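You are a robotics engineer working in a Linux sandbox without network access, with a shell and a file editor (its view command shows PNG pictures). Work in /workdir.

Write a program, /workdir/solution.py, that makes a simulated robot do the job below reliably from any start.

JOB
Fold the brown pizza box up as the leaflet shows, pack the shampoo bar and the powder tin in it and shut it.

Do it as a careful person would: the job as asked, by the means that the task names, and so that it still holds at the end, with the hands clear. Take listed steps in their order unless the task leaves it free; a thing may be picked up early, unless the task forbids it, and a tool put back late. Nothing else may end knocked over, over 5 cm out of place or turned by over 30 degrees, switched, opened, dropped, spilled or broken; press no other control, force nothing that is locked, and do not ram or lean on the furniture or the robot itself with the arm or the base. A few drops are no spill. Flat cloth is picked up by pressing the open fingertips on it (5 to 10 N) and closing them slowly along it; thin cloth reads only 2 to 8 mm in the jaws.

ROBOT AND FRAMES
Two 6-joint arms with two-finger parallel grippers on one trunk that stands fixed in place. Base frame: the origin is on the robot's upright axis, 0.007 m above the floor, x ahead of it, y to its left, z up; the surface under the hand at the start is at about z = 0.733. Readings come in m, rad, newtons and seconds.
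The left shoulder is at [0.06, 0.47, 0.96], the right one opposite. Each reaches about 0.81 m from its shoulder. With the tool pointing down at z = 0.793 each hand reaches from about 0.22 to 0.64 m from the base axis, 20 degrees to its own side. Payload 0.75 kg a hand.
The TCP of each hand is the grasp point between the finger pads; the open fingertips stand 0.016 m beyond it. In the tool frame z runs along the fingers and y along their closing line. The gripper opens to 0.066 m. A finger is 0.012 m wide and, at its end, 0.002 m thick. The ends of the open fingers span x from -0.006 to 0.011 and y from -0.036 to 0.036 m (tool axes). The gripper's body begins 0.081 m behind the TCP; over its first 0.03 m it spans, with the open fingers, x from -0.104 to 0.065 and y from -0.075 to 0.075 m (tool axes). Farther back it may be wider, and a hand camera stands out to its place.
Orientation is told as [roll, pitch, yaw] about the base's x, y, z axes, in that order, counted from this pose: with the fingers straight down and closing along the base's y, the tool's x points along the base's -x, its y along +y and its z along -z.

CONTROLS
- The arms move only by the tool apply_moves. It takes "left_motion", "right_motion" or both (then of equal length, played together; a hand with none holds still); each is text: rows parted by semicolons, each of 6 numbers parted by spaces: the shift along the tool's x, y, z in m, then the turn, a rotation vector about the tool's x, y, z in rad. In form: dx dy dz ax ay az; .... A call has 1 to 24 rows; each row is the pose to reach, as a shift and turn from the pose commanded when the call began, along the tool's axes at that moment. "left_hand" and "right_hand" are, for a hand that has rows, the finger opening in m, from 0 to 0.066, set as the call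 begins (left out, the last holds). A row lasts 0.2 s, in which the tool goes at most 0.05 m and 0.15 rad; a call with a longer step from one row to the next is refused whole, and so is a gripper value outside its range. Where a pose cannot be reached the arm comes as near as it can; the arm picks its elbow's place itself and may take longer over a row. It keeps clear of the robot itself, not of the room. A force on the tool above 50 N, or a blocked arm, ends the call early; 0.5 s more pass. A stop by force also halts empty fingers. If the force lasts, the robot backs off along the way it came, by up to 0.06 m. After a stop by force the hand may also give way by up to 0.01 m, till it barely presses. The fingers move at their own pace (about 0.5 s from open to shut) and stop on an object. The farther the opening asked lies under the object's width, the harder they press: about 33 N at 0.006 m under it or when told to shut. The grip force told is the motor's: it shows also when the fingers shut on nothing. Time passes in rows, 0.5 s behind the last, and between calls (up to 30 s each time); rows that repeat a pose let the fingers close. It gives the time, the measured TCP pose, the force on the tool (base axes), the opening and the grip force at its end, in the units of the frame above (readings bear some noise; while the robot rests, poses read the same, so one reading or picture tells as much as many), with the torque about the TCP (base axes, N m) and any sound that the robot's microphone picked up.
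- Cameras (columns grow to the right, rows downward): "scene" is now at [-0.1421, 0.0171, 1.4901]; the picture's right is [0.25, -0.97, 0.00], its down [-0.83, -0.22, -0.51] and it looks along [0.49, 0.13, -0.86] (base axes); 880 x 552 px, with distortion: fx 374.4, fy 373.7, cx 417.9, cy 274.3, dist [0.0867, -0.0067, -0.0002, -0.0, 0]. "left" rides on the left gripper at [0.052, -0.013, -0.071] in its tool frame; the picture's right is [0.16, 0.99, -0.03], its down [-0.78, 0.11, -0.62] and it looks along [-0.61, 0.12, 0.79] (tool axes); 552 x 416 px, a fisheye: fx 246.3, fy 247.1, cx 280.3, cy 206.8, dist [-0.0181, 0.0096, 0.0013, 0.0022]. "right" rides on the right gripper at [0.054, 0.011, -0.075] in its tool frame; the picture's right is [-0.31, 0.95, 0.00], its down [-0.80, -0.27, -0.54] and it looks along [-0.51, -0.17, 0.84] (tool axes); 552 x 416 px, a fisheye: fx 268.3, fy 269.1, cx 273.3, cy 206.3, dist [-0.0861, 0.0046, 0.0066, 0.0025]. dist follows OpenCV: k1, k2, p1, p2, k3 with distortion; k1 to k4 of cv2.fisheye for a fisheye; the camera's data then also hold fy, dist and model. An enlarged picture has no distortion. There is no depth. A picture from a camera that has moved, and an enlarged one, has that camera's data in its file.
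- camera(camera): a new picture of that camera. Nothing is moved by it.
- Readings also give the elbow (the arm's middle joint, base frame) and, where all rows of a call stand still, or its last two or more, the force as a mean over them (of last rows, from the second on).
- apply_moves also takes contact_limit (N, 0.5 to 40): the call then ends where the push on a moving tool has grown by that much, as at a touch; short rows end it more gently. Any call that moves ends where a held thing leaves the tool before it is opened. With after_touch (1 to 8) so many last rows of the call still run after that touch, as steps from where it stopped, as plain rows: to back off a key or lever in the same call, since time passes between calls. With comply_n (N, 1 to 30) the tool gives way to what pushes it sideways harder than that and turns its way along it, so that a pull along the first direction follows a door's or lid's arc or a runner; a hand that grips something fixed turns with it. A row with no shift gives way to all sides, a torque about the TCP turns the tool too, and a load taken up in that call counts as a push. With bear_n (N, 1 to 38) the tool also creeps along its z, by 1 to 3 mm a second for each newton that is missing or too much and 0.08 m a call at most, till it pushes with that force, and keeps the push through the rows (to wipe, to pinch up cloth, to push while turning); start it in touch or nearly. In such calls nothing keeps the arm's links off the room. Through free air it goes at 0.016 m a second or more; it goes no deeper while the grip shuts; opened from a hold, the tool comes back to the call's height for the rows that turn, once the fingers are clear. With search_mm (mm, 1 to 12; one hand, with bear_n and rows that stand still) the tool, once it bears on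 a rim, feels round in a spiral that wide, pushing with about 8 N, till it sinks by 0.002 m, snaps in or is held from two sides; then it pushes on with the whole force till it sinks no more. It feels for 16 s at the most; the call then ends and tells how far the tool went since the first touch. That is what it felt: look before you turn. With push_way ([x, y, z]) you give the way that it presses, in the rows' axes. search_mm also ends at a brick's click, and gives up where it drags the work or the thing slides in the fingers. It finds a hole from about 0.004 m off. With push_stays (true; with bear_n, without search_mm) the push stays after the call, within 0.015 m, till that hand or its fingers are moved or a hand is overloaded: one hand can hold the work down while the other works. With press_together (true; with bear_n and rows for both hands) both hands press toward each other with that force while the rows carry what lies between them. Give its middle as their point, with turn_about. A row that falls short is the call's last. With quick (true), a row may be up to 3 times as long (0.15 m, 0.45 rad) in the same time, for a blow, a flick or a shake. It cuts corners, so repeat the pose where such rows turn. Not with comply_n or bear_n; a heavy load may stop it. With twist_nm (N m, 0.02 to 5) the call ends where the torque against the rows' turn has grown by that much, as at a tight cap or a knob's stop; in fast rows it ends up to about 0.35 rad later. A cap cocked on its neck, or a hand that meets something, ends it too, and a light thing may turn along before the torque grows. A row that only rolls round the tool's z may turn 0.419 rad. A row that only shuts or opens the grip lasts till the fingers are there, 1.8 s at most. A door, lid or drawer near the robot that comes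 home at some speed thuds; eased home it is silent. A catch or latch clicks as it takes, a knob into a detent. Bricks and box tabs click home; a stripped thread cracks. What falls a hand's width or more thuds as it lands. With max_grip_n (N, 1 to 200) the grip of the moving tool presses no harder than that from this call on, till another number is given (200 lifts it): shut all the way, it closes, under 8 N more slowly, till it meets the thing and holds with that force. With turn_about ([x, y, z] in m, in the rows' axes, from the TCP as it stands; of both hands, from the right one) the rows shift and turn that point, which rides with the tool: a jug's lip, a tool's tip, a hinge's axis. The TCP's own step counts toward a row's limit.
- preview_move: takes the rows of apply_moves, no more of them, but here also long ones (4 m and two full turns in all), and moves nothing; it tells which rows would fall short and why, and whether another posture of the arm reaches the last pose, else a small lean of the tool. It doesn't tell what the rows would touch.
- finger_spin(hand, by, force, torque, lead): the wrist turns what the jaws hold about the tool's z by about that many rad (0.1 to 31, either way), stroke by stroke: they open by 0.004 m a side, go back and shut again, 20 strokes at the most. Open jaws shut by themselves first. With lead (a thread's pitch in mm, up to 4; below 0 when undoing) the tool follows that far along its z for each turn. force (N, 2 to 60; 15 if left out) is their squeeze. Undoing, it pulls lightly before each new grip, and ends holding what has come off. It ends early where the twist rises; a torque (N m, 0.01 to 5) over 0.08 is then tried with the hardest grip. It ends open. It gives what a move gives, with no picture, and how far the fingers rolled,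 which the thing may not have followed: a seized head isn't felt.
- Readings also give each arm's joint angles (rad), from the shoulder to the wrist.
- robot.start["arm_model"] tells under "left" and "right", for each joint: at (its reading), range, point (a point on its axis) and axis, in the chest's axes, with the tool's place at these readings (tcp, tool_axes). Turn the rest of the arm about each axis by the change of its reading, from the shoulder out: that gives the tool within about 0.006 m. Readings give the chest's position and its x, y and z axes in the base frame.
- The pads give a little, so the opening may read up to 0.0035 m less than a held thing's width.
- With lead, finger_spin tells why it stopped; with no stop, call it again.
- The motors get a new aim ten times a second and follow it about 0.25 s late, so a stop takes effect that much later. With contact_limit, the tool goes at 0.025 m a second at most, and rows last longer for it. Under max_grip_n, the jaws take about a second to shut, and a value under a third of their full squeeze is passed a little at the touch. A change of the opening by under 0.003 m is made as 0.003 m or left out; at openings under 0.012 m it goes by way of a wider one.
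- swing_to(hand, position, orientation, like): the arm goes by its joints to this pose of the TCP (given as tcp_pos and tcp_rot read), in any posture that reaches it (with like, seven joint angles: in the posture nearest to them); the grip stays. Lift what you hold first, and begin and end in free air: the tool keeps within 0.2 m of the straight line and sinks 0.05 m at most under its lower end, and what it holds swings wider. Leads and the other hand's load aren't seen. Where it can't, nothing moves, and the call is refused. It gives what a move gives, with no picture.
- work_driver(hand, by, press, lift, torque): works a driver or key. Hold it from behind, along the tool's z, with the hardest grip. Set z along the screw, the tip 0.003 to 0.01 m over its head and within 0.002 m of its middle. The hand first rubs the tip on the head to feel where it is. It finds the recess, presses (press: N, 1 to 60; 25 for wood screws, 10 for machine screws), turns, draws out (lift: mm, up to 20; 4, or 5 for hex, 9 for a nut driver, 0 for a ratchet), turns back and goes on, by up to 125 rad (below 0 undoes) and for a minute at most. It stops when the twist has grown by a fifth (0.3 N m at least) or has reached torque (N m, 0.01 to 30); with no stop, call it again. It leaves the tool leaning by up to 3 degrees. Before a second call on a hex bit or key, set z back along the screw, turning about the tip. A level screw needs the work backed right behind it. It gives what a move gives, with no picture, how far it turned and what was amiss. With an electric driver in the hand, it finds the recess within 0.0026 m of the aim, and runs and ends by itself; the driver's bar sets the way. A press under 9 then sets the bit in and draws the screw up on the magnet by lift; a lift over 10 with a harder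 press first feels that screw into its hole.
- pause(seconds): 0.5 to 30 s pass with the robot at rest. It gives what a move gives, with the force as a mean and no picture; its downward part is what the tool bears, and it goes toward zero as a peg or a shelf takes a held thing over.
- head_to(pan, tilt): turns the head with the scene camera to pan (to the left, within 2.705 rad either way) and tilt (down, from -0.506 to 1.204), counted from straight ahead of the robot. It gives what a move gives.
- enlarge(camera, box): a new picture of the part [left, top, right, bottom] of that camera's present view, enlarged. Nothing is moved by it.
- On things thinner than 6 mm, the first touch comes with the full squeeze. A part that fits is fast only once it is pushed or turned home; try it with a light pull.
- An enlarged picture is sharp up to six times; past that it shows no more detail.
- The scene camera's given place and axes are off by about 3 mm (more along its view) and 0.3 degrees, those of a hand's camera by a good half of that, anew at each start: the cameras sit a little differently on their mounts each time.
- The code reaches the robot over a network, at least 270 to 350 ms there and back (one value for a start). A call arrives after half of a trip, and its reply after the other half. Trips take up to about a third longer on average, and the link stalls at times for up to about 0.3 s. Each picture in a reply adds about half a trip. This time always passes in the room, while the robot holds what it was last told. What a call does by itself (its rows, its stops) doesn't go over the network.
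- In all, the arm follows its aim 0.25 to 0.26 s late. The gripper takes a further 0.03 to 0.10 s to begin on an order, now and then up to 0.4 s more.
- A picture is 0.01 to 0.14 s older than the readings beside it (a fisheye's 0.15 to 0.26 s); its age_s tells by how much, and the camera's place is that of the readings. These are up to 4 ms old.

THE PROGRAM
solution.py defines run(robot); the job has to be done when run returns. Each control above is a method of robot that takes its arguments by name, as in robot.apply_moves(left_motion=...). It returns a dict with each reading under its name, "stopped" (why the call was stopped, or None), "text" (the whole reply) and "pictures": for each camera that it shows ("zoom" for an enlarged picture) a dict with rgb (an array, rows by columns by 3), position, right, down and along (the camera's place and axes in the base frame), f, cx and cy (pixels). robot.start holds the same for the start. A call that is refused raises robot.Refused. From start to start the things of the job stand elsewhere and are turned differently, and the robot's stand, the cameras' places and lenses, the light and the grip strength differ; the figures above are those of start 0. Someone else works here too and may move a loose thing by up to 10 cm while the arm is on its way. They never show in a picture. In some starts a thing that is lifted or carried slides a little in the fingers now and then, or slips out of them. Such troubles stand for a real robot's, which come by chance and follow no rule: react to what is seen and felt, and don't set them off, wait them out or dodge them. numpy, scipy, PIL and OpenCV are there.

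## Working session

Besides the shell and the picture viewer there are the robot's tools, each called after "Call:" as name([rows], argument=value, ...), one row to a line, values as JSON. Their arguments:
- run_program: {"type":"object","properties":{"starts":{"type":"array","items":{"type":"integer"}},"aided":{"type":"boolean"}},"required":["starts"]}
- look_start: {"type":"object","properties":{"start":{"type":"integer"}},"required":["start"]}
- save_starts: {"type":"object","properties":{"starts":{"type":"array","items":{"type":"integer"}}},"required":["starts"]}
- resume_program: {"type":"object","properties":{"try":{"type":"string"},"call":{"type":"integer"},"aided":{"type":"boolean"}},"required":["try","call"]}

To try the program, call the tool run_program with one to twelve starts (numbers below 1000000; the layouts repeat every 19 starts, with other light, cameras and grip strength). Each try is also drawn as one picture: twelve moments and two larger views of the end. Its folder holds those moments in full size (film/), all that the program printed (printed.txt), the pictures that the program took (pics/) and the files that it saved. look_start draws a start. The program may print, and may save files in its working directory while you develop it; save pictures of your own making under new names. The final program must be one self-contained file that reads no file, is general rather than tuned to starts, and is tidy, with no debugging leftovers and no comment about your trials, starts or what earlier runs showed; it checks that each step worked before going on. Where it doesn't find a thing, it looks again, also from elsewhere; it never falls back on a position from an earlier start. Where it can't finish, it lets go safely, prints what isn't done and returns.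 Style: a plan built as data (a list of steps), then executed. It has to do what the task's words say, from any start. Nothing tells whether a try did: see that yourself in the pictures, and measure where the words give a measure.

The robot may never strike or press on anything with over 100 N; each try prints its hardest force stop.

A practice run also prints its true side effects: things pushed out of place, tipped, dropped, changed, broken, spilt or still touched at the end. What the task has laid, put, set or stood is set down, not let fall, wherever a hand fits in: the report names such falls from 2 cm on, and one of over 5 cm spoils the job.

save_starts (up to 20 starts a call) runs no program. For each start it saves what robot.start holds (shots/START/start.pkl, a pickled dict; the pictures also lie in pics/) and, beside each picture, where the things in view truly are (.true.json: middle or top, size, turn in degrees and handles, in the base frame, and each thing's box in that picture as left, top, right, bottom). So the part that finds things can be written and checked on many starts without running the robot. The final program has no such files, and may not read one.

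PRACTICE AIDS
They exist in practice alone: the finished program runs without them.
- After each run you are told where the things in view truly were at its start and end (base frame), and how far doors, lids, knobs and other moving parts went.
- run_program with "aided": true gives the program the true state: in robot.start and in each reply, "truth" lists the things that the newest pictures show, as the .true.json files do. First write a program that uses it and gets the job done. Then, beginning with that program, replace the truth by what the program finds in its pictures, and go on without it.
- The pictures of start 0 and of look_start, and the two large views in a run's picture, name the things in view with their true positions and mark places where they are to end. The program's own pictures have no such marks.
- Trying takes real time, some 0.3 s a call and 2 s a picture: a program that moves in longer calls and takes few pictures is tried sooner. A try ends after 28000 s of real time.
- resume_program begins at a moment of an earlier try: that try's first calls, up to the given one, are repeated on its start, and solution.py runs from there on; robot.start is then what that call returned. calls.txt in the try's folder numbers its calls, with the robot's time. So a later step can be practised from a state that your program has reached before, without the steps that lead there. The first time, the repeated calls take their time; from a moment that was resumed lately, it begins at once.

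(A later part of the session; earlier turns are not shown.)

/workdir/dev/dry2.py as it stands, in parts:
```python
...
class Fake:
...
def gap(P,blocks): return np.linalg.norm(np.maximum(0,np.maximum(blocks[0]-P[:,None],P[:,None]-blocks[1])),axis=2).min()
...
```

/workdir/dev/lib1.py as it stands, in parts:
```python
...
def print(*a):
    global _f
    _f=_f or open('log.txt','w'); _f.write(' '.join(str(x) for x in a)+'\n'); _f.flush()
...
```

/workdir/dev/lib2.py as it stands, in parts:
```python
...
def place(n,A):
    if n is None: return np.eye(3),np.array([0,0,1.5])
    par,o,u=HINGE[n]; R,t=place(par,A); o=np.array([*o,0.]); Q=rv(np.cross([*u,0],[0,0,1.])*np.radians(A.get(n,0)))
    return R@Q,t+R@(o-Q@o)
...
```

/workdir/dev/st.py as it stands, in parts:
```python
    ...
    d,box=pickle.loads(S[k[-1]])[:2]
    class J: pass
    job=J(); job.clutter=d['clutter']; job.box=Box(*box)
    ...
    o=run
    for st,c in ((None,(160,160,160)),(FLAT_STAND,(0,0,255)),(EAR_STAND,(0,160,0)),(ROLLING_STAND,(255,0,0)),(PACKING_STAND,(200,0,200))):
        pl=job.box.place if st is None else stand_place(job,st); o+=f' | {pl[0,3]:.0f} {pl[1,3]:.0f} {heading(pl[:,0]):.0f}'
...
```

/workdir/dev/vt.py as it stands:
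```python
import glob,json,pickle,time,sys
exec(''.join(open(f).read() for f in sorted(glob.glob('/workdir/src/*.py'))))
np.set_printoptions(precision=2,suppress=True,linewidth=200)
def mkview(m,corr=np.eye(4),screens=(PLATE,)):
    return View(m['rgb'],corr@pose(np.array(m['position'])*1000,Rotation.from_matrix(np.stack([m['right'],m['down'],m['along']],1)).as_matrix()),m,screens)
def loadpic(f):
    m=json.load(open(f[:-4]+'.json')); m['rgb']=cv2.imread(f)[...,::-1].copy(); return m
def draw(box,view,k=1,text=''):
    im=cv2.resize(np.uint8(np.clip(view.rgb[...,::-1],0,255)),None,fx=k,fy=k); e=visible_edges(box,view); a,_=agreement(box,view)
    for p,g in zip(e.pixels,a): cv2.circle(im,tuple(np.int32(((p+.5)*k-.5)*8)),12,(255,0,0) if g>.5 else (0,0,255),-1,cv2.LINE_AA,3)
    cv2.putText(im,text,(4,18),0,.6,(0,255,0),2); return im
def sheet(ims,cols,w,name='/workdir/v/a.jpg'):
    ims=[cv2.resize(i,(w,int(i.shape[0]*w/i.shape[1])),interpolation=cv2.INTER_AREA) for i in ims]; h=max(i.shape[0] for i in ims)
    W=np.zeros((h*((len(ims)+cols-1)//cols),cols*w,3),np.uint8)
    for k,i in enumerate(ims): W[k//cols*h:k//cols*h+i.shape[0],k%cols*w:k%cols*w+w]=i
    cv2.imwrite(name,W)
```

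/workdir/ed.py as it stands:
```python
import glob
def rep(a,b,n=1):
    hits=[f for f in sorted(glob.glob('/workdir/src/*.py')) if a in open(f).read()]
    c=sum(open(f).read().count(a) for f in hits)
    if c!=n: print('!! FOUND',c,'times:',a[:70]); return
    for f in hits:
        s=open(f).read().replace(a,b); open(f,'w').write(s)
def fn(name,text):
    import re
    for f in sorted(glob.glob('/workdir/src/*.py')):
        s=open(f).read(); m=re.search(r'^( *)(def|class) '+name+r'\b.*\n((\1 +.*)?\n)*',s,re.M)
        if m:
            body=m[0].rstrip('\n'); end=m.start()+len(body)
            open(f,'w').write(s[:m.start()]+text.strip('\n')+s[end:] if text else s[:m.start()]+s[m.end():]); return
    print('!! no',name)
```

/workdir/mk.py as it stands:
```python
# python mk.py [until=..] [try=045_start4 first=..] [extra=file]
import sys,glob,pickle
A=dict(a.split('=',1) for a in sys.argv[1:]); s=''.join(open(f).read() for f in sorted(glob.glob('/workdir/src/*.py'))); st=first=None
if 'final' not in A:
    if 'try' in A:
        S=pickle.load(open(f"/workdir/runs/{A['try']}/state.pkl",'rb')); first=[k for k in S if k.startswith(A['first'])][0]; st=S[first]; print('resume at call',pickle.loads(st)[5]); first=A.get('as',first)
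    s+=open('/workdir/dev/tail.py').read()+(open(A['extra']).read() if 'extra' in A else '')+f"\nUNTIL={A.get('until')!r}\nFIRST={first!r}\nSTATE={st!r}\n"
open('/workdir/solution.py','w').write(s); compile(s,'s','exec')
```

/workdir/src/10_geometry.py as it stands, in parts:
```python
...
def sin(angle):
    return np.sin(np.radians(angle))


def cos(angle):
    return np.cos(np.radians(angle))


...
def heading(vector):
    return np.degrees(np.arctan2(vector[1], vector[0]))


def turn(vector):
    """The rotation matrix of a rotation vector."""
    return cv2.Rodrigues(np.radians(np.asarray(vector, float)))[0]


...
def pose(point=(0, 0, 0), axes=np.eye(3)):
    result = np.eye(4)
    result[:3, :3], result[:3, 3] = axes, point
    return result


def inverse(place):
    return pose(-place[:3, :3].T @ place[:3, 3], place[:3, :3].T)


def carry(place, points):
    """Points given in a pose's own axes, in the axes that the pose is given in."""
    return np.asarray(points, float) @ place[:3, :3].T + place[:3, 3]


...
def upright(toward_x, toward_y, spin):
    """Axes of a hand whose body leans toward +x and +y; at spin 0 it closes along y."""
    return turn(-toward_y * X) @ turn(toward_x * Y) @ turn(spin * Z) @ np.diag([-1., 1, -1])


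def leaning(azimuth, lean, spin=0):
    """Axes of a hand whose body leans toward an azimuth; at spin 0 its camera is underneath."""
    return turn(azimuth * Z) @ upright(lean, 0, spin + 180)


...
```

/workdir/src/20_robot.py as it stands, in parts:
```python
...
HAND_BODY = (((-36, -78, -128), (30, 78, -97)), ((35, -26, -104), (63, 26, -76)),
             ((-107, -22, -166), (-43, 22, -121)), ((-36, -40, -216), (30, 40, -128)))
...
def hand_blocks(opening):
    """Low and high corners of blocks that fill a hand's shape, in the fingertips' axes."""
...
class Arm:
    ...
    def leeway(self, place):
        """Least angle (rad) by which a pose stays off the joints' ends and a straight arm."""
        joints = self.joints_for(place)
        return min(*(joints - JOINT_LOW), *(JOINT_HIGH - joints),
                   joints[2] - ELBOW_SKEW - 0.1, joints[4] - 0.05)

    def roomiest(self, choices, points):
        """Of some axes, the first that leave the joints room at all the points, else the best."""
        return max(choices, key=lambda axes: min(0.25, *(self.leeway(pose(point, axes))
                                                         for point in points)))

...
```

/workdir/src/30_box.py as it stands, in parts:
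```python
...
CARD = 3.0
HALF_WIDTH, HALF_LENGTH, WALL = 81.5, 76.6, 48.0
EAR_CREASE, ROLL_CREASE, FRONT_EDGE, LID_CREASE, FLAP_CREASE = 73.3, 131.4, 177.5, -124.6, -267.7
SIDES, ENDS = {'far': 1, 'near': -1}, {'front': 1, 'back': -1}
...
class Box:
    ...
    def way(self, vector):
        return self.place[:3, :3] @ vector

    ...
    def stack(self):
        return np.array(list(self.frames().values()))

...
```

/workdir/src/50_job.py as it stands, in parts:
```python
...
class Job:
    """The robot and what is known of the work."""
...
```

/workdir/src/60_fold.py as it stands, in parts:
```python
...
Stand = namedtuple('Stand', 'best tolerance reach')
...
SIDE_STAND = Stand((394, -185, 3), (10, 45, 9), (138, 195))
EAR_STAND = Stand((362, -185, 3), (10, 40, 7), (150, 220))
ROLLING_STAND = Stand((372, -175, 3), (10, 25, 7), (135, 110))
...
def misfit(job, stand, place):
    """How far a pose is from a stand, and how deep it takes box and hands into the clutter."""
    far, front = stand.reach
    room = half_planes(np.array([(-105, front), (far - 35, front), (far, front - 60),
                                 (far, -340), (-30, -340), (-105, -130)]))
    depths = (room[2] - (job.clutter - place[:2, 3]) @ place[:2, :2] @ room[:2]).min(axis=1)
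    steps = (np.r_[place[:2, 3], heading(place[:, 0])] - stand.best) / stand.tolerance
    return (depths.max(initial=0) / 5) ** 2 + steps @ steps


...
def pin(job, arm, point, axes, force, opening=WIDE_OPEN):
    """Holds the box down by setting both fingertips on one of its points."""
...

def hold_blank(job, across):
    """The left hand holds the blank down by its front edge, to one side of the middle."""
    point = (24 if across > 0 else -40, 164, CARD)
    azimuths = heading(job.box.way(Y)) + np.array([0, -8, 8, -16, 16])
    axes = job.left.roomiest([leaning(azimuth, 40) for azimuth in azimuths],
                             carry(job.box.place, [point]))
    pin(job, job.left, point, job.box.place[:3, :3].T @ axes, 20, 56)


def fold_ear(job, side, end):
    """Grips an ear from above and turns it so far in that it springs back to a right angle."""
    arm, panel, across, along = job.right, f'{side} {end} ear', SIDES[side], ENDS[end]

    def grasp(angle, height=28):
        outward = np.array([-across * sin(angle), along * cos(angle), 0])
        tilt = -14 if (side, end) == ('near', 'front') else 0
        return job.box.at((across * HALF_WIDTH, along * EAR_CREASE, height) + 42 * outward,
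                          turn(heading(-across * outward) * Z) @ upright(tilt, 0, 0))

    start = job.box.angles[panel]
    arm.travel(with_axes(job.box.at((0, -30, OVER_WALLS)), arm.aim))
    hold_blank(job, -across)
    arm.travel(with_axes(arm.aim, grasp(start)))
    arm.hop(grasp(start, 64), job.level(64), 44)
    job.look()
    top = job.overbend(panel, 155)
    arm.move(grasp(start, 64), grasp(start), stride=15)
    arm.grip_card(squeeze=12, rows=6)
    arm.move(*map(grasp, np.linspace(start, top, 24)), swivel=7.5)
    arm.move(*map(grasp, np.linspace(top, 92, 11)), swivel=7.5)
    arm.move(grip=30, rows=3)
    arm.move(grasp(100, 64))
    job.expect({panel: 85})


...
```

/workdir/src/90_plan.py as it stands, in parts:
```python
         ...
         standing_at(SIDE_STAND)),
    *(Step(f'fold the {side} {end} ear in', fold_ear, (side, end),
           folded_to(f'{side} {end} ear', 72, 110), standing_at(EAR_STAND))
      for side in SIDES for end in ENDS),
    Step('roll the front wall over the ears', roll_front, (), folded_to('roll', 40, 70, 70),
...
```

```bash
cd /workdir && cat > /tmp/g.py <<'E'
import sys; sys.argv=['x']
exec(open('/workdir/dev/dry2.py').read())
job=Job(Fake())
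g=np.stack(np.meshgrid(*[np.linspace(0,1,7)]*3),-1).reshape(-1,3); BODY=np.concatenate([np.array(a)+(np.array(c)-a)*g for a,c in HAND_BODY])
for across,px in ((-1,24),(-1,0),(-1,-20),(1,-40),(1,-20)):
  for lean,spin in ((40,0),(48,0),(55,0)):
    o=f'{across} {px} {lean}:'
    for az in (0,16):
      L=pose((px,164,3),leaning(90+az,lean,spin))
      o+=f' | az{az} low{carry(L,BODY)[:,2].min():.0f}'
      for tilt in (-14,-7,0,7):
        G=[]
        for angle in range(0,165,8):
            outward = np.array([-across * sin(angle), cos(angle), 0])
            T=pose((across * HALF_WIDTH, EAR_CREASE, 28) + 42 * outward, turn(heading(-across * outward) * Z) @ upright(tilt, 0, 0))
            G.append(min(gap(carry(inverse(L)@T,BODY),hand_blocks(56)),gap(carry(inverse(T)@L,BODY),hand_blocks(3))))
        o+=f' {min(G):.0f}@{8*np.argmin(G)}'
    print(o)
for x,y,a in ((357,-315,-8),(350,-300,-8),(362,-185,3),(385,-160,18)):
    B=pose((x,y,740),turn(a*Z))
    print((x,y,a),[(px,lean,[round(job.left.leeway(B@pose((px,164,z),leaning(90+az,lean))),2) for az in (0,16) for z in (-30,60)]) for px in (24,-20) for lean in (40,50)])
E
python /tmp/g.py | sed 's/np.float64//g'
```

```text
-1 24 40: | az0 low21 5@32 0@32 0@32 0@24 | az16 low21 2@56 0@32 0@24 0@8
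-1 24 48: | az0 low7 20@48 4@32 0@32 0@24 | az16 low7 13@48 0@32 0@24 0@16
-1 24 55: | az0 low-5 37@24 18@24 3@40 0@24 | az16 low-5 26@40 7@40 0@24 0@16
-1 0 40: | az0 low21 0@24 0@24 0@16 0@8 | az16 low21 0@24 0@16 0@16 0@0
-1 0 48: | az0 low7 10@40 0@24 0@16 0@16 | az16 low7 3@16 0@16 0@16 0@8
-1 0 55: | az0 low-5 26@16 7@16 0@16 0@16 | az16 low-5 17@32 0@16 0@16 0@8
-1 -20 40: | az0 low21 0@16 0@8 0@8 0@0 | az16 low21 0@8 0@8 0@0 0@0
-1 -20 48: | az0 low7 4@8 0@8 0@8 0@8 | az16 low7 0@8 0@8 0@0 0@0
-1 -20 55: | az0 low-5 20@8 1@8 0@8 0@8 | az16 low-5 12@24 0@8 0@0 0@0
1 -40 40: | az0 low21 5@8 15@32 25@32 36@32 | az16 low21 19@8 23@88 31@0 40@104
1 -40 48: | az0 low7 19@8 29@32 38@32 49@32 | az16 low7 33@80 40@0 50@88 60@96
1 -40 55: | az0 low-5 31@40 40@32 50@32 61@32 | az16 low-5 42@16 53@16 65@16 77@16
1 -20 40: | az0 low21 0@0 10@80 15@88 22@96 | az16 low21 10@24 13@80 18@88 27@96
1 -20 48: | az0 low7 15@0 22@80 31@80 39@88 | az16 low7 23@0 29@80 38@88 47@88
1 -20 55: | az0 low-5 26@32 35@72 45@80 55@88 | az16 low-5 36@72 46@80 55@80 65@88
(357, -315, -8) [(24, 40, [(-0.29), (-0.14), (-0.1), (0.09)]), (24, 50, [(-0.22), (0.03), (-0.03), (0.18)]), (-20, 40, [(-0.04), (0.15), (0.06), (0.24)]), (-20, 50, [(-0.01), (0.2), (0.09), (0.29)])]
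(350, -300, -8) [(24, 40, [(-0.15), (0.05), (0.0), (0.19)]), (24, 50, [(-0.08), (0.13), (0.04), (0.25)]), (-20, 40, [(0.04), (0.23), (0.12), (0.31)]), (-20, 50, [(0.06), (0.26), (0.14), (0.3)])]
(362, -185, 3) [(24, 40, [(0.33), (0.46), (0.15), (0.22)]), (24, 50, [(0.3), (0.47), (0.33), (0.23)]), (-20, 40, [(0.32), (0.38), (0.12), (0.13)]), (-20, 50, [(0.35), (0.42), (0.2), (0.21)])]
(385, -160, 18) [(24, 40, [(0.18), (0.19), (0.06), (0.02)]), (24, 50, [(0.27), (0.28), (-0.05), (0.0)]), (-20, 40, [(0.15), (0.11), (0.12), (0.05)]), (-20, 50, [(0.14), (0.25), (0.05), (0.22)])]
```

```bash
cd /workdir && python - <<'E'
from ed import *
rep('''        tilt = -14 if (side, end) == ('near', 'front') else 0
''','')
rep('''def fold_ear(job, side, end):
    """Grips an ear from above and turns it so far in that it springs back to a right angle."""''','''def fold_ear(job, side, end, tilt):
    """Grips an ear from above and turns it so far in that it springs back to a right angle.

    The hand is tilted along the ear by as much as keeps it clear of the other hand.
    """''')
rep('''fold_ear, (side, end),''','''fold_ear, (side, end, tilt),''')
rep('''      for side in SIDES for end in ENDS),''','''      for side, end, tilt in (('far', 'front', 0), ('far', 'back', 0),
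                              ('near', 'front', -22), ('near', 'back', 0))),''')
E
sed -i 's/FLAT_STAND/SIDE_STAND/' dev/st.py; python dev/st.py 059_start1 058_start3 058_start0 059_start8 058_start9 057_start6
```

```text
Traceback (most recent call last):
  File "/workdir/dev/st.py", line 15, in <module>
    pl=job.box.place if st is None else stand_place(job,st); o+=f' | {pl[0,3]:.0f} {pl[1,3]:.0f} {heading(pl[:,0]):.0f}'
                                        ~~~~~~~~~~~^^^^^^^^
  File "<string>", line 1025, in stand_place
  File "<string>", line 1025, in <genexpr>
AttributeError: 'J' object has no attribute 'level'
```

View /workdir/v/a.jpg

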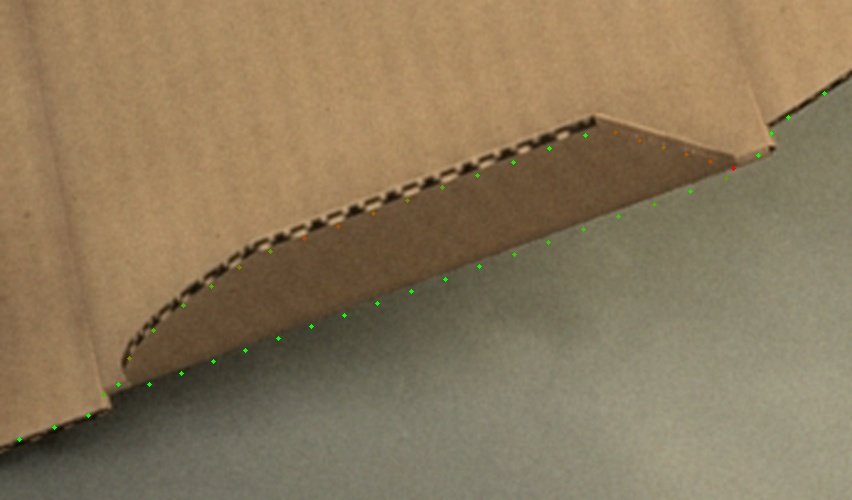

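```bash
cd /workdir && sed -i 's/    class J: pass/    class J: level=Job.level/' dev/st.py; python dev/st.py 059_start1 058_start3 058_start0 059_start8 058_start9 057_start6
```

```text
059_start1 | 295 -315 -27 | 379 -298 -10 | 357 -315 -7 | 367 -206 -4 | 358 -197 -6
058_start3 | 360 -316 9 | 379 -320 7 | 352 -275 6 | 362 -175 -0 | 353 -150 -3
058_start0 | 373 -43 3 | 394 -185 -6 | 357 -185 -0 | 372 -175 -0 | 368 -45 3
059_start8 | 383 -155 20 | 409 -151 16 | 382 -155 20 | 392 -150 20 | 378 -54 9
058_start9 | 390 -183 3 | 394 -185 3 | 367 -155 6 | 372 -169 6 | 368 -45 3
057_start6 | 403 -177 1 | 394 -185 3 | 367 -175 10 | 377 -175 6 | 368 -45 3
```

View /workdir/v/a.jpg

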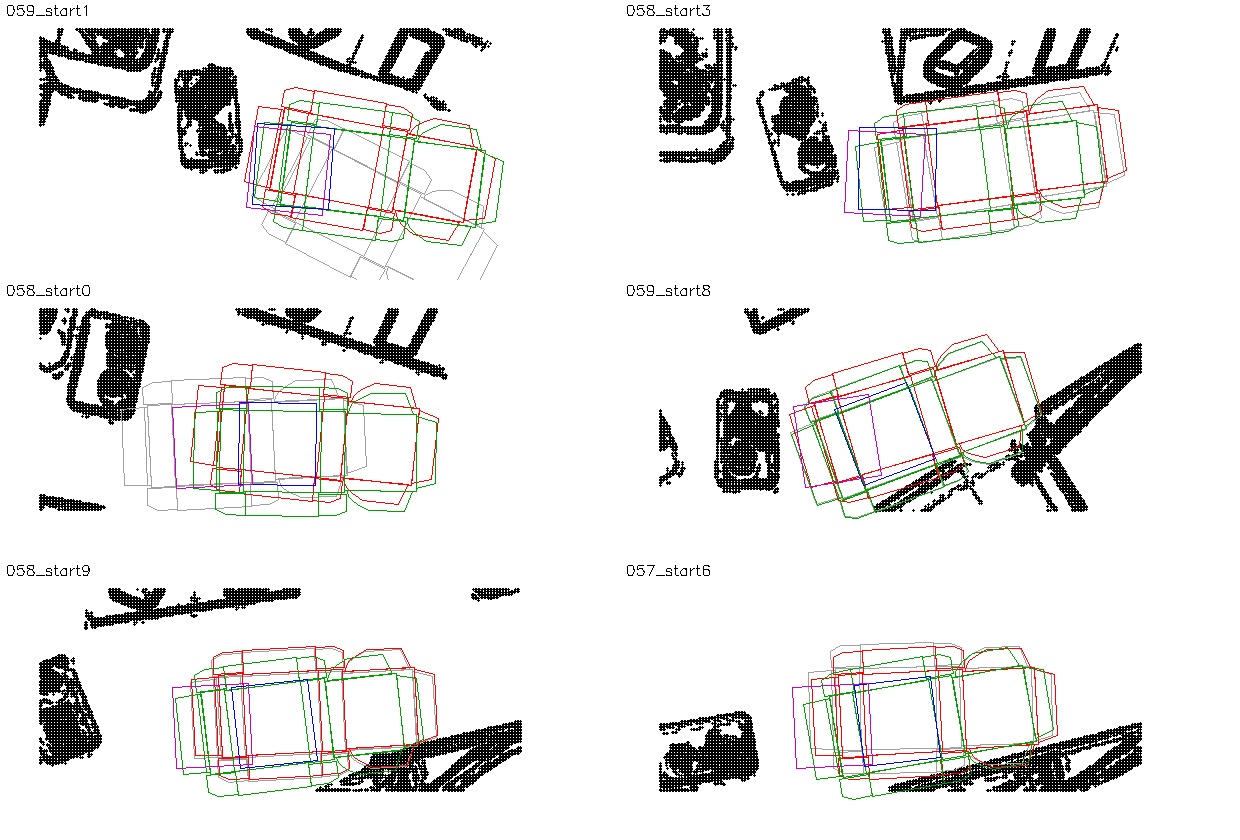

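```bash
cd /workdir && grep -n "TRAY_RIM.*=\|GOODS_TOP.*=" src/*.py; python - <<'E'
from ed import *
rep("EAR_STAND = Stand((362, -185, 3), (10, 40, 7), (150, 220))","EAR_STAND = Stand((362, -185, 3), (12, 30, 6), (122, 197))")
fn('hold_blank','''
def hold_blank(job, across):
    """The left hand holds the blank down by its front edge, to one side of the middle."""
    point = np.array([24 if across > 0 else -40, 164, CARD])
    azimuths = heading(job.box.way(Y)) + np.array([0, -8, 8, -16, 16])
    axes = job.left.roomiest([leaning(azimuth, 36) for azimuth in azimuths],
                             carry(job.box.place, [point - 30 * Z, point + 25 * Z]))
    pin(job, job.left, point, job.box.place[:3, :3].T @ axes, 16, 56)
''')
rep("(('far', 'front', 0), ('far', 'back', 0),","(('far', 'front', 6), ('far', 'back', 0),")
rep("('near', 'front', -22)","('near', 'front', -25)")
E
python dev/st.py 059_start1 058_start3 058_start0 059_start8 058_start9 057_start6
```

```text
src/45_goods_vision.py:5:GOODS_TOP, TRAY_RIM = 24, 12
src/45_goods_vision.py:40:    along_x, along_y = np.gradient(blurred(map_of(view, middle, reach, GOODS_TOP).mean(axis=2), 0.7))
src/70_pack.py:44:                      *(rim(good, GOODS_TOP) for other, good in job.goods.items() if other != name)])
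059_start1 | 295 -315 -27 | 379 -298 -10 | 356 -298 0 | 367 -206 -4 | 358 -197 -6
058_start3 | 360 -316 9 | 379 -320 7 | 362 -252 3 | 362 -175 -0 | 353 -150 -3
058_start0 | 373 -43 3 | 394 -185 -6 | 362 -185 3 | 372 -175 -0 | 368 -45 3
059_start8 | 383 -155 20 | 409 -151 16 | 386 -155 18 | 392 -150 20 | 378 -54 9
058_start9 | 390 -183 3 | 394 -185 3 | 368 -162 6 | 372 -169 6 | 368 -45 3
057_start6 | 403 -177 1 | 394 -185 3 | 374 -170 6 | 377 -175 6 | 368 -45 3
```

```bash
cd /workdir && python - <<'E'
from ed import *
rep("(far, -340), (-30, -340), (-105, -130)]))","(far, -340), (80, -340), (-105, -70)]))")
E
python dev/st.py 059_start1 058_start3 058_start0 059_start8 058_start9 057_start6; cat > dry.sh <<'E'
python dev/dry2.py "(394,-185,3),(362,-185,3),(372,-175,3),(368,-45,3)" "(379,-298,-10),(356,-298,0),(367,-206,-4),(358,-197,-6),(646,-350,-21)" "(399,-162,8),(374,-162,9),(377,-162,10),(368,-45,3)"
E
sh dry.sh
```

```text
059_start1 | 295 -315 -27 | 379 -298 -10 | 356 -298 0 | 367 -206 -4 | 358 -197 -6
058_start3 | 360 -316 9 | 379 -320 7 | 362 -252 3 | 362 -175 -0 | 353 -150 -3
058_start0 | 373 -43 3 | 394 -185 -6 | 362 -185 3 | 372 -175 -0 | 368 -45 3
059_start8 | 383 -155 20 | 399 -140 3 | 386 -155 15 | 392 -150 13 | 368 -45 3
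058_start9 | 390 -183 3 | 394 -185 3 | 362 -185 3 | 372 -175 3 | 368 -45 3
057_start6 | 403 -177 1 | 394 -185 3 | 368 -178 3 | 372 -175 3 | 368 -45 3
((394, -185, 3), (362, -185, 3), (372, -175, 3), (368, -45, 3))
   fold the near front ear in r.sing=11@21
   lock its tabs hands=13@8
   fold the near wing r.reach=4@14 r.q5=0@21
   crease the near wing r.sing=13@22
((379, -298, -10), (356, -298, 0), (367, -206, -4), (358, -197, -6), (646, -350, -21))
   raise the near side r.plate=11@6
   fold the near front ear in r.sing=1@21 r.jump=-30@21
   roll the front wall over the ears r.plate=12@14
   lock its tabs hands=13@8
   fold the near wing r.plate=0@16 r.q5=1@21
   crease the near wing r.plate=0@17
   fold the far wing r.easel=8@14
   crease the lid r.q5=3@11
((399, -162, 8), (374, -162, 9), (377, -162, 10), (368, -45, 3))
   fold the near front ear in r.sing=13@21
   lock its tabs hands=13@8
   fold the near wing r.reach=4@14 r.q5=0@21
   crease the near wing r.sing=13@22
```

```bash
cd /workdir && python - <<'E'
from ed import *
rep("[24 if across > 0 else -40, 164, CARD]","[28 if across > 0 else -40, 166, CARD]")
rep("leaning(azimuth, 36)","leaning(azimuth, 38)")
rep("('near', 'front', -25)","('near', 'front', -18)")
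E
sh dry.sh | grep -v wing; python mk.py "until=roll the"
```

```text
((394, -185, 3), (362, -185, 3), (372, -175, 3), (368, -45, 3))
   lock its tabs hands=13@8
((379, -298, -10), (356, -298, 0), (367, -206, -4), (358, -197, -6), (646, -350, -21))
   raise the near side r.plate=11@6
   fold the near front ear in r.sing=13@21
   roll the front wall over the ears r.plate=12@14
   lock its tabs hands=13@8
   crease the lid r.q5=3@11
((399, -162, 8), (374, -162, 9), (377, -162, 10), (368, -45, 3))
   lock its tabs hands=13@8
```

```bash
cd /workdir && python mk.py
```

```text
(no output)
```

Call:
run_program(starts=[1,3,8,9,17], aided=true)

```text
start 1: the program ran to its end; ended at 254 s after 120 calls; force stops 0; side effects: none; picture: runs/060_start1/film.png
truly, at the start (base frame, m): brown pizza box middle [0.339, -0.315, 0.747], turned 152.0 degrees; shampoo bar middle [0.501, -0.033, 0.759], turned 137.0 degrees; brown pizza box inside top [0.338, -0.317, 0.749], turned 152.0 degrees; powder tin middle [0.408, -0.048, 0.759], turned 92.0 degrees; leaflet middle [0.646, -0.35, 0.879], turned -111.0 degrees; brown pizza box left side middle [0.433, -0.364, 0.747], turned to -0.0 degrees (shut 90.0, open 0.0); brown pizza box left back ear middle [0.386, -0.453, 0.747], turned to 0.0 degrees (shut 90.0, open 0.0); brown pizza box left front ear middle [0.48, -0.273, 0.747], turned to -0.0 degrees (shut 90.0, open 0.0); brown pizza box back wall middle [0.292, -0.404, 0.747], turned to -0.0 degrees (shut 90.0, open 0.0); brown pizza box front wall middle [0.386, -0.226, 0.747], turned to -0.0 degrees (shut 90.0, open 0.0); brown pizza box left lid wing middle [0.331, -0.536, 0.747], turned to 0.0 degrees (shut 90.0, open 0.0); brown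 pizza box wall top middle [0.399, -0.202, 0.747], turned to -0.0 degrees (shut 90.0, open 0.0); brown pizza box inner wall middle [0.411, -0.178, 0.747], turned to 0.0 degrees (shut 90.0, open 0.0); brown pizza box lid middle [0.248, -0.489, 0.747], turned to 0.0 degrees (shut 90.0, open 0.0); brown pizza box right side middle [0.246, -0.266, 0.747], turned to -0.0 degrees (shut 90.0, open 0.0); brown pizza box right back ear middle [0.199, -0.355, 0.747], turned to 0.0 degrees (shut 90.0, open 0.0)
truly, at the end (base frame, m): brown pizza box middle [0.326, -0.305, 0.747], turned 152.0 degrees; shampoo bar middle [0.501, -0.033, 0.759], turned 137.0 degrees; brown pizza box inside top [0.325, -0.307, 0.749], turned 152.0 degrees; powder tin middle [0.408, -0.048, 0.759], turned 92.0 degrees; brown pizza box left side middle [0.404, -0.347, 0.77], turned to 72.1 degrees (shut 90.0, open 0.0); brown pizza box left front ear middle [0.453, -0.257, 0.77], turned to -0.1 degrees (shut 90.0, open 0.0); brown pizza box left back ear middle [0.357, -0.436, 0.77], turned to -0.1 degrees (shut 90.0, open 0.0); brown pizza box front wall middle [0.374, -0.216, 0.747], turned to 0.0 degrees (shut 90.0, open 0.0); brown pizza box back wall middle [0.278, -0.394, 0.747], turned to 0.0 degrees (shut 90.0, open 0.0); brown pizza box wall top middle [0.387, -0.192, 0.747], turned to -0.0 degrees (shut 90.0, open 0.0); brown pizza box inner wall middle [0.399, -0.169, 0.747], turned to 0.0 degrees (shut 90.0, open 0.0); brown pizza box right side middle [0.233, -0.255, 0.748], turned to 0.4 degrees (shut 90.0, open 0.0); brown pizza box left lid wing middle [0.315, -0.526, 0.747], turned to 0.0 degrees (shut 90.0, open 0.0); leaflet middle [0.646, -0.35, 0.879], turned -111.0 degrees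; brown pizza box lid middle [0.233, -0.478, 0.747], turned to -0.0 degrees (shut 90.0, open 0.0); brown pizza box right front ear middle [0.282, -0.165, 0.748], turned to 0.0 degrees (shut 90.0, open 0.0)
truly, parts that move: brown pizza box left side turns from 90 (shut) to 0 (open) degrees: -0 at the start, -0 to 130.6 on the way, 72.1 at the end; brown pizza box left back ear turns from 90 (shut) to 0 (open) degrees: 0 at the start, -0.1 to 0 on the way, -0.1 at the end; brown pizza box left front ear turns from 90 (shut) to 0 (open) degrees: -0 at the start, -0.1 to -0 on the way, -0.1 at the end; brown pizza box back wall turns from 90 (shut) to 0 (open) degrees: -0 at the start, -0 to -0 on the way, 0 at the end; brown pizza box front wall turns from 90 (shut) to 0 (open) degrees: -0 at the start, -0 to -0 on the way, 0 at the end; brown pizza box left lid wing turns from 90 (shut) to 0 (open) degrees: 0 at the start, 0 to 0 on the way, 0 at the end; brown pizza box wall top turns from 90 (shut) to 0 (open) degrees: -0 at the start, -0 to -0 on the way, -0 at the end; brown pizza box inner wall turns from 90 (shut) to 0 (open) degrees: 0 at the start, 0 to 0 on the way, 0 at the end
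Traceback (most recent call last):
  File "solution.py", line 1849, in run
    STATES[step.name]=freeze(job); pickle.dump(STATES,open('state.pkl','wb'))
                      ~~~~~~^^^^^
  File "solution.py", line 1836, in freeze
    d=pickle.dumps(({k:({n:tuple(g) for n,g in v.items()} if k in('goods','packed') else v) for k,v in d.items()},job.box and (job.box.place,job.box.angles),[{k:v for k,v in a.__dict__.items() if k!='link'} for a in job.arms],
_pickle.PicklingError: Can't pickle <class '<run_path>.Stand'>: import of module '<run_path>' failed

start 3: the program ran to its end; ended at 306 s after 145 calls; force stops 0; side effects: none; picture: runs/060_start3/film.png
truly, at the start (base frame, m): brown pizza box middle [0.338, -0.251, 0.735], turned 169.0 degrees; shampoo bar middle [0.469, 0.029, 0.747], turned -21.0 degrees; brown pizza box inside top [0.338, -0.253, 0.736], turned 169.0 degrees; powder tin middle [0.381, -0.008, 0.746], turned -105.0 degrees; leaflet middle [0.622, -0.367, 0.866], turned -82.0 degrees; brown pizza box left side middle [0.442, -0.272, 0.735], turned to -0.0 degrees (shut 90.0, open 0.0); brown pizza box left back ear middle [0.423, -0.37, 0.735], turned to 0.0 degrees (shut 90.0, open 0.0); brown pizza box back wall middle [0.319, -0.35, 0.735], turned to -0.0 degrees (shut 90.0, open 0.0); brown pizza box left front ear middle [0.462, -0.171, 0.735], turned to -0.0 degrees (shut 90.0, open 0.0); brown pizza box left lid wing middle [0.394, -0.465, 0.735], turned to 0.0 degrees (shut 90.0, open 0.0); brown pizza box lid middle [0.301, -0.444, 0.735], turned to 0.0 degrees (shut 90.0, open 0.0); brown pizza box front wall middle [0.358, -0.152, 0.735], turned to -0.0 degrees (shut 90.0, open 0.0); brown pizza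 box wall top middle [0.363, -0.126, 0.735], turned to -0.0 degrees (shut 90.0, open 0.0); brown pizza box inner wall middle [0.368, -0.099, 0.735], turned to 0.0 degrees (shut 90.0, open 0.0); brown pizza box right side middle [0.235, -0.231, 0.735], turned to -0.0 degrees (shut 90.0, open 0.0); brown pizza box right back ear middle [0.216, -0.329, 0.735], turned to 0.0 degrees (shut 90.0, open 0.0)
truly, at the end (base frame, m): brown pizza box middle [0.31, -0.261, 0.735], turned 172.0 degrees; shampoo bar middle [0.469, 0.029, 0.747], turned -21.0 degrees; brown pizza box inside top [0.309, -0.263, 0.736], turned 172.0 degrees; powder tin middle [0.381, -0.008, 0.746], turned -105.0 degrees; brown pizza box left side middle [0.398, -0.274, 0.757], turned to 70.6 degrees (shut 90.0, open 0.0); brown pizza box left front ear middle [0.413, -0.172, 0.757], turned to -0.0 degrees (shut 90.0, open 0.0); brown pizza box left back ear middle [0.384, -0.373, 0.757], turned to -0.0 degrees (shut 90.0, open 0.0); brown pizza box front wall middle [0.324, -0.161, 0.735], turned to 0.9 degrees (shut 90.0, open 0.0); brown pizza box back wall middle [0.296, -0.361, 0.735], turned to -0.2 degrees (shut 90.0, open 0.0); brown pizza box wall top middle [0.327, -0.134, 0.735], turned to 0.0 degrees (shut 90.0, open 0.0); brown pizza box inner wall middle [0.331, -0.108, 0.736], turned to 0.0 degrees (shut 90.0, open 0.0); brown pizza box right side middle [0.205, -0.247, 0.735], turned to 0.3 degrees (shut 90.0, open 0.0); brown pizza box left lid wing middle [0.377, -0.472, 0.735], turned to 0.0 degrees (shut 90.0, open 0.0); brown pizza box right front ear middle [0.219, -0.145, 0.735], turned to 1.1 degrees (shut 90.0, open 0.0); leaflet middle [0.622, -0.367, 0.866], turned -82.0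 degrees; brown pizza box right back ear middle [0.191, -0.346, 0.735], turned to 0.1 degrees (shut 90.0, open 0.0)
truly, parts that move: brown pizza box left side turns from 90 (shut) to 0 (open) degrees: -0 at the start, -0 to 126.9 on the way, 70.6 at the end; brown pizza box left back ear turns from 90 (shut) to 0 (open) degrees: 0 at the start, 0 to 0 on the way, -0 at the end; brown pizza box back wall turns from 90 (shut) to 0 (open) degrees: -0 at the start, -0.5 to -0 on the way, -0.2 at the end; brown pizza box left front ear turns from 90 (shut) to 0 (open) degrees: -0 at the start, -0 to -0 on the way, -0 at the end; brown pizza box left lid wing turns from 90 (shut) to 0 (open) degrees: 0 at the start, 0 to 0 on the way, 0 at the end; brown pizza box lid turns from 90 (shut) to 0 (open) degrees: 0 at the start, -0.1 to 0.1 on the way, 0.1 at the end; brown pizza box front wall turns from 90 (shut) to 0 (open) degrees: -0 at the start, -0 to 1 on the way, 0.9 at the end; brown pizza box wall top turns from 90 (shut) to 0 (open) degrees: -0 at the start, -0 to -0 on the way, 0 at the end
Traceback (most recent call last):
  File "solution.py", line 1849, in run
    STATES[step.name]=freeze(job); pickle.dump(STATES,open('state.pkl','wb'))
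                      ~~~~~~^^^^^
  File "solution.py", line 1836, in freeze
    d=pickle.dumps(({k:({n:tuple(g) for n,g in v.items()} if k in('goods','packed') else v) for k,v in d.items()},job.box and (job.box.place,job.box.angles),[{k:v for k,v in a.__dict__.items() if k!='link'} for a in job.arms],
_pickle.PicklingError: Can't pickle <class '<run_path>.Stand'>: import of module '<run_path>' failed

start 8: the program ran to its end; ended at 295 s after 136 calls; force stops 0; side effects: none; picture: runs/060_start8/film.png
truly, at the start (base frame, m): brown pizza box middle [0.43, -0.122, 0.743], turned -145.0 degrees; shampoo bar middle [0.397, 0.113, 0.755], turned -121.0 degrees; brown pizza box inside top [0.431, -0.124, 0.744], turned -145.0 degrees; powder tin middle [0.334, 0.134, 0.756], turned -135.0 degrees; brown pizza box right side middle [0.343, -0.182, 0.743], turned to 0.0 degrees (shut 90.0, open 0.0); brown pizza box right back ear middle [0.4, -0.264, 0.743], turned to 0.0 degrees (shut 90.0, open 0.0); goods tray middle [0.376, 0.123, 0.747], turned 89.0 degrees; brown pizza box back wall middle [0.487, -0.205, 0.743], turned to -0.0 degrees (shut 90.0, open 0.0); brown pizza box right front ear middle [0.285, -0.098, 0.743], turned to -0.0 degrees (shut 90.0, open 0.0); brown pizza box inner wall middle [0.342, 0.006, 0.743], turned to -0.0 degrees (shut 90.0, open 0.0); brown pizza box front wall middle [0.373, -0.039, 0.743], turned to -0.0 degrees (shut 90.0, open 0.0); brown pizza box wall top middle [0.357, -0.017, 0.743], turned to -0.0 degrees (shut 90.0, open 0.0); brown pizza box right lid wing middle [0.465, -0.34, 0.743], turned to 0.0 degrees (shut 90.0, open 0.0); brown pizza box left front ear middle [0.459, 0.022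, 0.743], turned to 0.0 degrees (shut 90.0, open 0.0); brown pizza box lid middle [0.541, -0.284, 0.743], turned to 0.0 degrees (shut 90.0, open 0.0); brown pizza box left side middle [0.517, -0.062, 0.743], turned to 0.0 degrees (shut 90.0, open 0.0)
truly, at the end (base frame, m): brown pizza box middle [0.378, -0.226, 0.743], turned -160.0 degrees; shampoo bar middle [0.397, 0.113, 0.755], turned -121.0 degrees; brown pizza box inside top [0.378, -0.228, 0.744], turned -160.0 degrees; powder tin middle [0.334, 0.134, 0.756], turned -135.0 degrees; brown pizza box left side middle [0.462, -0.195, 0.765], turned to 69.2 degrees (shut 90.0, open 0.0); brown pizza box left front ear middle [0.426, -0.099, 0.765], turned to -0.0 degrees (shut 90.0, open 0.0); brown pizza box left back ear middle [0.497, -0.289, 0.765], turned to 0.0 degrees (shut 90.0, open 0.0); brown pizza box front wall middle [0.342, -0.132, 0.743], turned to 1.0 degrees (shut 90.0, open 0.0); brown pizza box back wall middle [0.413, -0.32, 0.743], turned to 0.0 degrees (shut 90.0, open 0.0); brown pizza box wall top middle [0.333, -0.106, 0.744], turned to 0.0 degrees (shut 90.0, open 0.0); brown pizza box inner wall middle [0.323, -0.081, 0.744], turned to 0.0 degrees (shut 90.0, open 0.0); brown pizza box right side middle [0.279, -0.263, 0.743], turned to 0.0 degrees (shut 90.0, open 0.0); brown pizza box left lid wing middle [0.536, -0.38, 0.743], turned to 0.0 degrees (shut 90.0, open 0.0); brown pizza box right front ear middle [0.243, -0.167, 0.743], turned to 1.0 degrees (shut 90.0, open 0.0); brown pizza box lid middle [0.446, -0.41, 0.743], turned to -0.0 degrees (shut 90.0, open 0.0); brown pizza box right back ear middle [0.314, -0.357, 0.743], turned to 0.0 degrees (shut 90.0, open 0.0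)
truly, parts that move: brown pizza box right side turns from 90 (shut) to 0 (open) degrees: 0 at the start, 0 to 0 on the way, 0 at the end; brown pizza box right back ear turns from 90 (shut) to 0 (open) degrees: 0 at the start, 0 to 0 on the way, 0 at the end; brown pizza box back wall turns from 90 (shut) to 0 (open) degrees: -0 at the start, -0 to 0.1 on the way, 0 at the end; brown pizza box right front ear turns from 90 (shut) to 0 (open) degrees: -0 at the start, -0 to 1 on the way, 1 at the end; brown pizza box inner wall turns from 90 (shut) to 0 (open) degrees: -0 at the start, -0 to -0 on the way, 0 at the end; brown pizza box front wall turns from 90 (shut) to 0 (open) degrees: -0 at the start, -0 to 1 on the way, 1 at the end; brown pizza box wall top turns from 90 (shut) to 0 (open) degrees: -0 at the start, -0 to -0 on the way, 0 at the end; brown pizza box right lid wing turns from 90 (shut) to 0 (open) degrees: 0 at the start, 0 to 0 on the way, 0 at the end
Traceback (most recent call last):
  File "solution.py", line 1849, in run
    STATES[step.name]=freeze(job); pickle.dump(STATES,open('state.pkl','wb'))
                      ~~~~~~^^^^^
  File "solution.py", line 1836, in freeze
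    d=pickle.dumps(({k:({n:tuple(g) for n,g in v.items()} if k in('goods','packed') else v) for k,v in d.items()},job.box and (job.box.place,job.box.angles),[{k:v for k,v in a.__dict__.items() if k!='link'} for a in job.arms],
_pickle.PicklingError: Can't pickle <class '<run_path>.Stand'>: import of module '<run_path>' failed

start 9: the program ran to its end; ended at 357 s after 169 calls; force stops 0; side effects: none; picture: runs/060_start9/film.png
truly, at the start (base frame, m): brown pizza box middle [0.453, -0.006, 0.744], turned -168.0 degrees; shampoo bar middle [0.356, 0.249, 0.757], turned 20.0 degrees; brown pizza box inside top [0.453, -0.007, 0.746], turned -168.0 degrees; powder tin middle [0.446, 0.269, 0.757], turned 40.0 degrees; goods tray middle [0.402, 0.263, 0.749], turned -69.0 degrees; brown pizza box right side middle [0.35, -0.027, 0.744], turned to -0.0 degrees (shut 90.0, open 0.0); brown pizza box right back ear middle [0.37, -0.125, 0.744], turned to 0.0 degrees (shut 90.0, open 0.0); brown pizza box back wall middle [0.473, -0.104, 0.744], turned to -0.0 degrees (shut 90.0, open 0.0); brown pizza box right front ear middle [0.329, 0.073, 0.744], turned to -0.0 degrees (shut 90.0, open 0.0); brown pizza box inner wall middle [0.422, 0.146, 0.744], turned to 0.0 degrees (shut 90.0, open 0.0); brown pizza box right lid wing middle [0.4, -0.22, 0.744], turned to 0.0 degrees (shut 90.0, open 0.0); brown pizza box front wall middle [0.433, 0.093, 0.744], turned to -0.0 degrees (shut 90.0, open 0.0); brown pizza box wall top middle [0.427, 0.12, 0.744], turned to -0.0 degrees (shut 90.0, open 0.0); brown pizza box lid middle [0.493, -0.198, 0.744], turned to 0.0 degrees (shut 90.0, open 0.0); brown pizza box left side middle [0.557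, 0.016, 0.744], turned to -0.0 degrees (shut 90.0, open 0.0); brown pizza box left back ear middle [0.577, -0.083, 0.744], turned to 0.0 degrees (shut 90.0, open 0.0)
truly, at the end (base frame, m): brown pizza box middle [0.389, -0.089, 0.745], turned 151.0 degrees; shampoo bar middle [0.356, 0.249, 0.757], turned 20.0 degrees; brown pizza box inside top [0.388, -0.09, 0.746], turned 151.0 degrees; powder tin middle [0.446, 0.269, 0.757], turned 40.0 degrees; brown pizza box left side middle [0.467, -0.133, 0.767], turned to 69.1 degrees (shut 90.0, open 0.0); brown pizza box left front ear middle [0.517, -0.043, 0.767], turned to -0.0 degrees (shut 90.0, open 0.0); brown pizza box left back ear middle [0.419, -0.22, 0.767], turned to 0.0 degrees (shut 90.0, open 0.0); brown pizza box front wall middle [0.438, -0.001, 0.745], turned to 0.3 degrees (shut 90.0, open 0.0); brown pizza box back wall middle [0.34, -0.177, 0.745], turned to -0.1 degrees (shut 90.0, open 0.0); brown pizza box wall top middle [0.451, 0.023, 0.745], turned to -0.0 degrees (shut 90.0, open 0.0); brown pizza box inner wall middle [0.464, 0.047, 0.745], turned to -0.0 degrees (shut 90.0, open 0.0); brown pizza box right side middle [0.296, -0.038, 0.745], turned to 0.4 degrees (shut 90.0, open 0.0); brown pizza box left lid wing middle [0.375, -0.309, 0.745], turned to 0.0 degrees (shut 90.0, open 0.0); brown pizza box lid middle [0.293, -0.261, 0.744], turned to 0.1 degrees (shut 90.0, open 0.0); brown pizza box right front ear middle [0.346, 0.052, 0.745], turned to 0.3 degrees (shut 90.0, open 0.0); brown pizza box right back ear middle [0.248, -0.125, 0.745], turned to 0.0 degrees (shut 90.0, open 0.0)
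truly, parts that move: brown pizza box right side turns from 90 (shut) to 0 (open) degrees: -0 at the start, -0 to 0.4 on the way, 0.4 at the end; brown pizza box right back ear turns from 90 (shut) to 0 (open) degrees: 0 at the start, 0 to 0.1 on the way, 0 at the end; brown pizza box back wall turns from 90 (shut) to 0 (open) degrees: -0 at the start, -0.9 to -0 on the way, -0.1 at the end; brown pizza box right front ear turns from 90 (shut) to 0 (open) degrees: -0 at the start, -0 to 0.3 on the way, 0.3 at the end; brown pizza box inner wall turns from 90 (shut) to 0 (open) degrees: 0 at the start, 0 to 0 on the way, -0 at the end; brown pizza box right lid wing turns from 90 (shut) to 0 (open) degrees: 0 at the start, 0 to 0 on the way, 0 at the end; brown pizza box front wall turns from 90 (shut) to 0 (open) degrees: -0 at the start, -0 to 0.3 on the way, 0.3 at the end; brown pizza box wall top turns from 90 (shut) to 0 (open) degrees: -0 at the start, -0 to -0 on the way, -0 at the end
Traceback (most recent call last):
  File "solution.py", line 1849, in run
    STATES[step.name]=freeze(job); pickle.dump(STATES,open('state.pkl','wb'))
                      ~~~~~~^^^^^
  File "solution.py", line 1836, in freeze
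    d=pickle.dumps(({k:({n:tuple(g) for n,g in v.items()} if k in('goods','packed') else v) for k,v in d.items()},job.box and (job.box.place,job.box.angles),[{k:v for k,v in a.__dict__.items() if k!='link'} for a in job.arms],
_pickle.PicklingError: Can't pickle <class '<run_path>.Stand'>: import of module '<run_path>' failed

start 17: the program ran to its end; ended at 202 s after 97 calls; force stops 0; side effects: none; picture: runs/060_start17/film.png
truly, at the start (base frame, m): brown pizza box middle [0.448, -0.227, 0.737], turned -152.0 degrees; shampoo bar middle [0.377, 0.07, 0.75], turned -54.0 degrees; brown pizza box inside top [0.448, -0.229, 0.738], turned -152.0 degrees; powder tin middle [0.473, 0.06, 0.749], turned 175.0 degrees; brown pizza box right side middle [0.354, -0.276, 0.737], turned to -0.0 degrees (shut 90.0, open 0.0); brown pizza box right front ear middle [0.307, -0.186, 0.737], turned to -0.0 degrees (shut 90.0, open 0.0); brown pizza box front wall middle [0.401, -0.138, 0.737], turned to -0.0 degrees (shut 90.0, open 0.0); brown pizza box right back ear middle [0.401, -0.365, 0.737], turned to 0.0 degrees (shut 90.0, open 0.0); brown pizza box back wall middle [0.495, -0.316, 0.737], turned to -0.0 degrees (shut 90.0, open 0.0); brown pizza box wall top middle [0.388, -0.114, 0.737], turned to -0.0 degrees (shut 90.0, open 0.0); brown pizza box inner wall middle [0.375, -0.09, 0.737], turned to 0.0 degrees (shut 90.0, open 0.0); brown pizza box left side middle [0.541, -0.178, 0.737], turned to -0.0 degrees (shut 90.0, open 0.0); brown pizza box left front ear middle [0.493, -0.087, 0.737], turned to -0.0 degrees (shut 90.0, open 0.0); brown pizza box left back ear middle [0.588, -0.267, 0.737], turned to 0.0 degrees (shut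 90.0, open 0.0); goods tray middle [0.421, 0.056, 0.741], turned -95.0 degrees; brown pizza box right lid wing middle [0.456, -0.448, 0.737], turned to 0.0 degrees (shut 90.0, open 0.0)
truly, at the end (base frame, m): brown pizza box middle [0.402, -0.25, 0.737], turned -151.0 degrees; shampoo bar middle [0.377, 0.07, 0.75], turned -54.0 degrees; brown pizza box inside top [0.403, -0.251, 0.738], turned -151.0 degrees; powder tin middle [0.473, 0.06, 0.749], turned 175.0 degrees; brown pizza box front wall middle [0.353, -0.162, 0.737], turned to 0.0 degrees (shut 90.0, open 0.0); brown pizza box wall top middle [0.34, -0.138, 0.737], turned to -0.0 degrees (shut 90.0, open 0.0); brown pizza box right side middle [0.31, -0.301, 0.737], turned to 0.0 degrees (shut 90.0, open 0.0); brown pizza box left side middle [0.494, -0.199, 0.744], turned to 16.4 degrees (shut 90.0, open 0.0); brown pizza box right front ear middle [0.26, -0.212, 0.737], turned to 0.0 degrees (shut 90.0, open 0.0); brown pizza box left front ear middle [0.444, -0.109, 0.744], turned to 0.0 degrees (shut 90.0, open 0.0); brown pizza box inner wall middle [0.327, -0.114, 0.737], turned to -0.0 degrees (shut 90.0, open 0.0); brown pizza box back wall middle [0.452, -0.338, 0.737], turned to -0.0 degrees (shut 90.0, open 0.0); brown pizza box right back ear middle [0.359, -0.389, 0.737], turned to 0.0 degrees (shut 90.0, open 0.0); brown pizza box left back ear middle [0.542, -0.286, 0.744], turned to 0.0 degrees (shut 90.0, open 0.0); brown pizza box lid middle [0.498, -0.421, 0.737], turned to 0.0 degrees (shut 90.0, open 0.0); brown pizza box right lid wing middle [0.417, -0.47, 0.737], turned to 0.0 degrees (shut 90.0, open 0.0)
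truly, parts that move: brown pizza box right side turns from 90 (shut) to 0 (open) degrees: -0 at the start, -0 to -0 on the way, 0 at the end; brown pizza box right front ear turns from 90 (shut) to 0 (open) degrees: -0 at the start, -0 to -0 on the way, 0 at the end; brown pizza box front wall turns from 90 (shut) to 0 (open) degrees: -0 at the start, -0 to 0.1 on the way, 0 at the end; brown pizza box right back ear turns from 90 (shut) to 0 (open) degrees: 0 at the start, 0 to 0 on the way, 0 at the end; brown pizza box back wall turns from 90 (shut) to 0 (open) degrees: -0 at the start, -0 to -0 on the way, -0 at the end; brown pizza box wall top turns from 90 (shut) to 0 (open) degrees: -0 at the start, -0 to -0 on the way, -0 at the end; brown pizza box inner wall turns from 90 (shut) to 0 (open) degrees: 0 at the start, 0 to 0 on the way, -0 at the end; brown pizza box left side turns from 90 (shut) to 0 (open) degrees: -0 at the start, -0 to 41 on the way, 16.4 at the end
Trying to raise the far side: right hand out of reach, approached as far as the arm can: row 23 (row 23: the arm can't take that pose from this posture; short by 0.006 m and 0.035 rad).
The right hand could not draw back: the right hand did not get where it was sent.
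Trying to raise the far side: the right hand did not get where it was sent.
The right hand could not draw back: the right hand did not get where it was sent.
Trying to raise the far side: the right hand did not get where it was sent.
The right hand could not draw back: the right hand did not get where it was sent.
Trying to raise the far side: the right hand did not get where it was sent.
The right hand could not draw back: the right hand did not get where it was sent.
FAILED raise the far side
The right hand could not draw back: the right hand did not get where it was sent.
```

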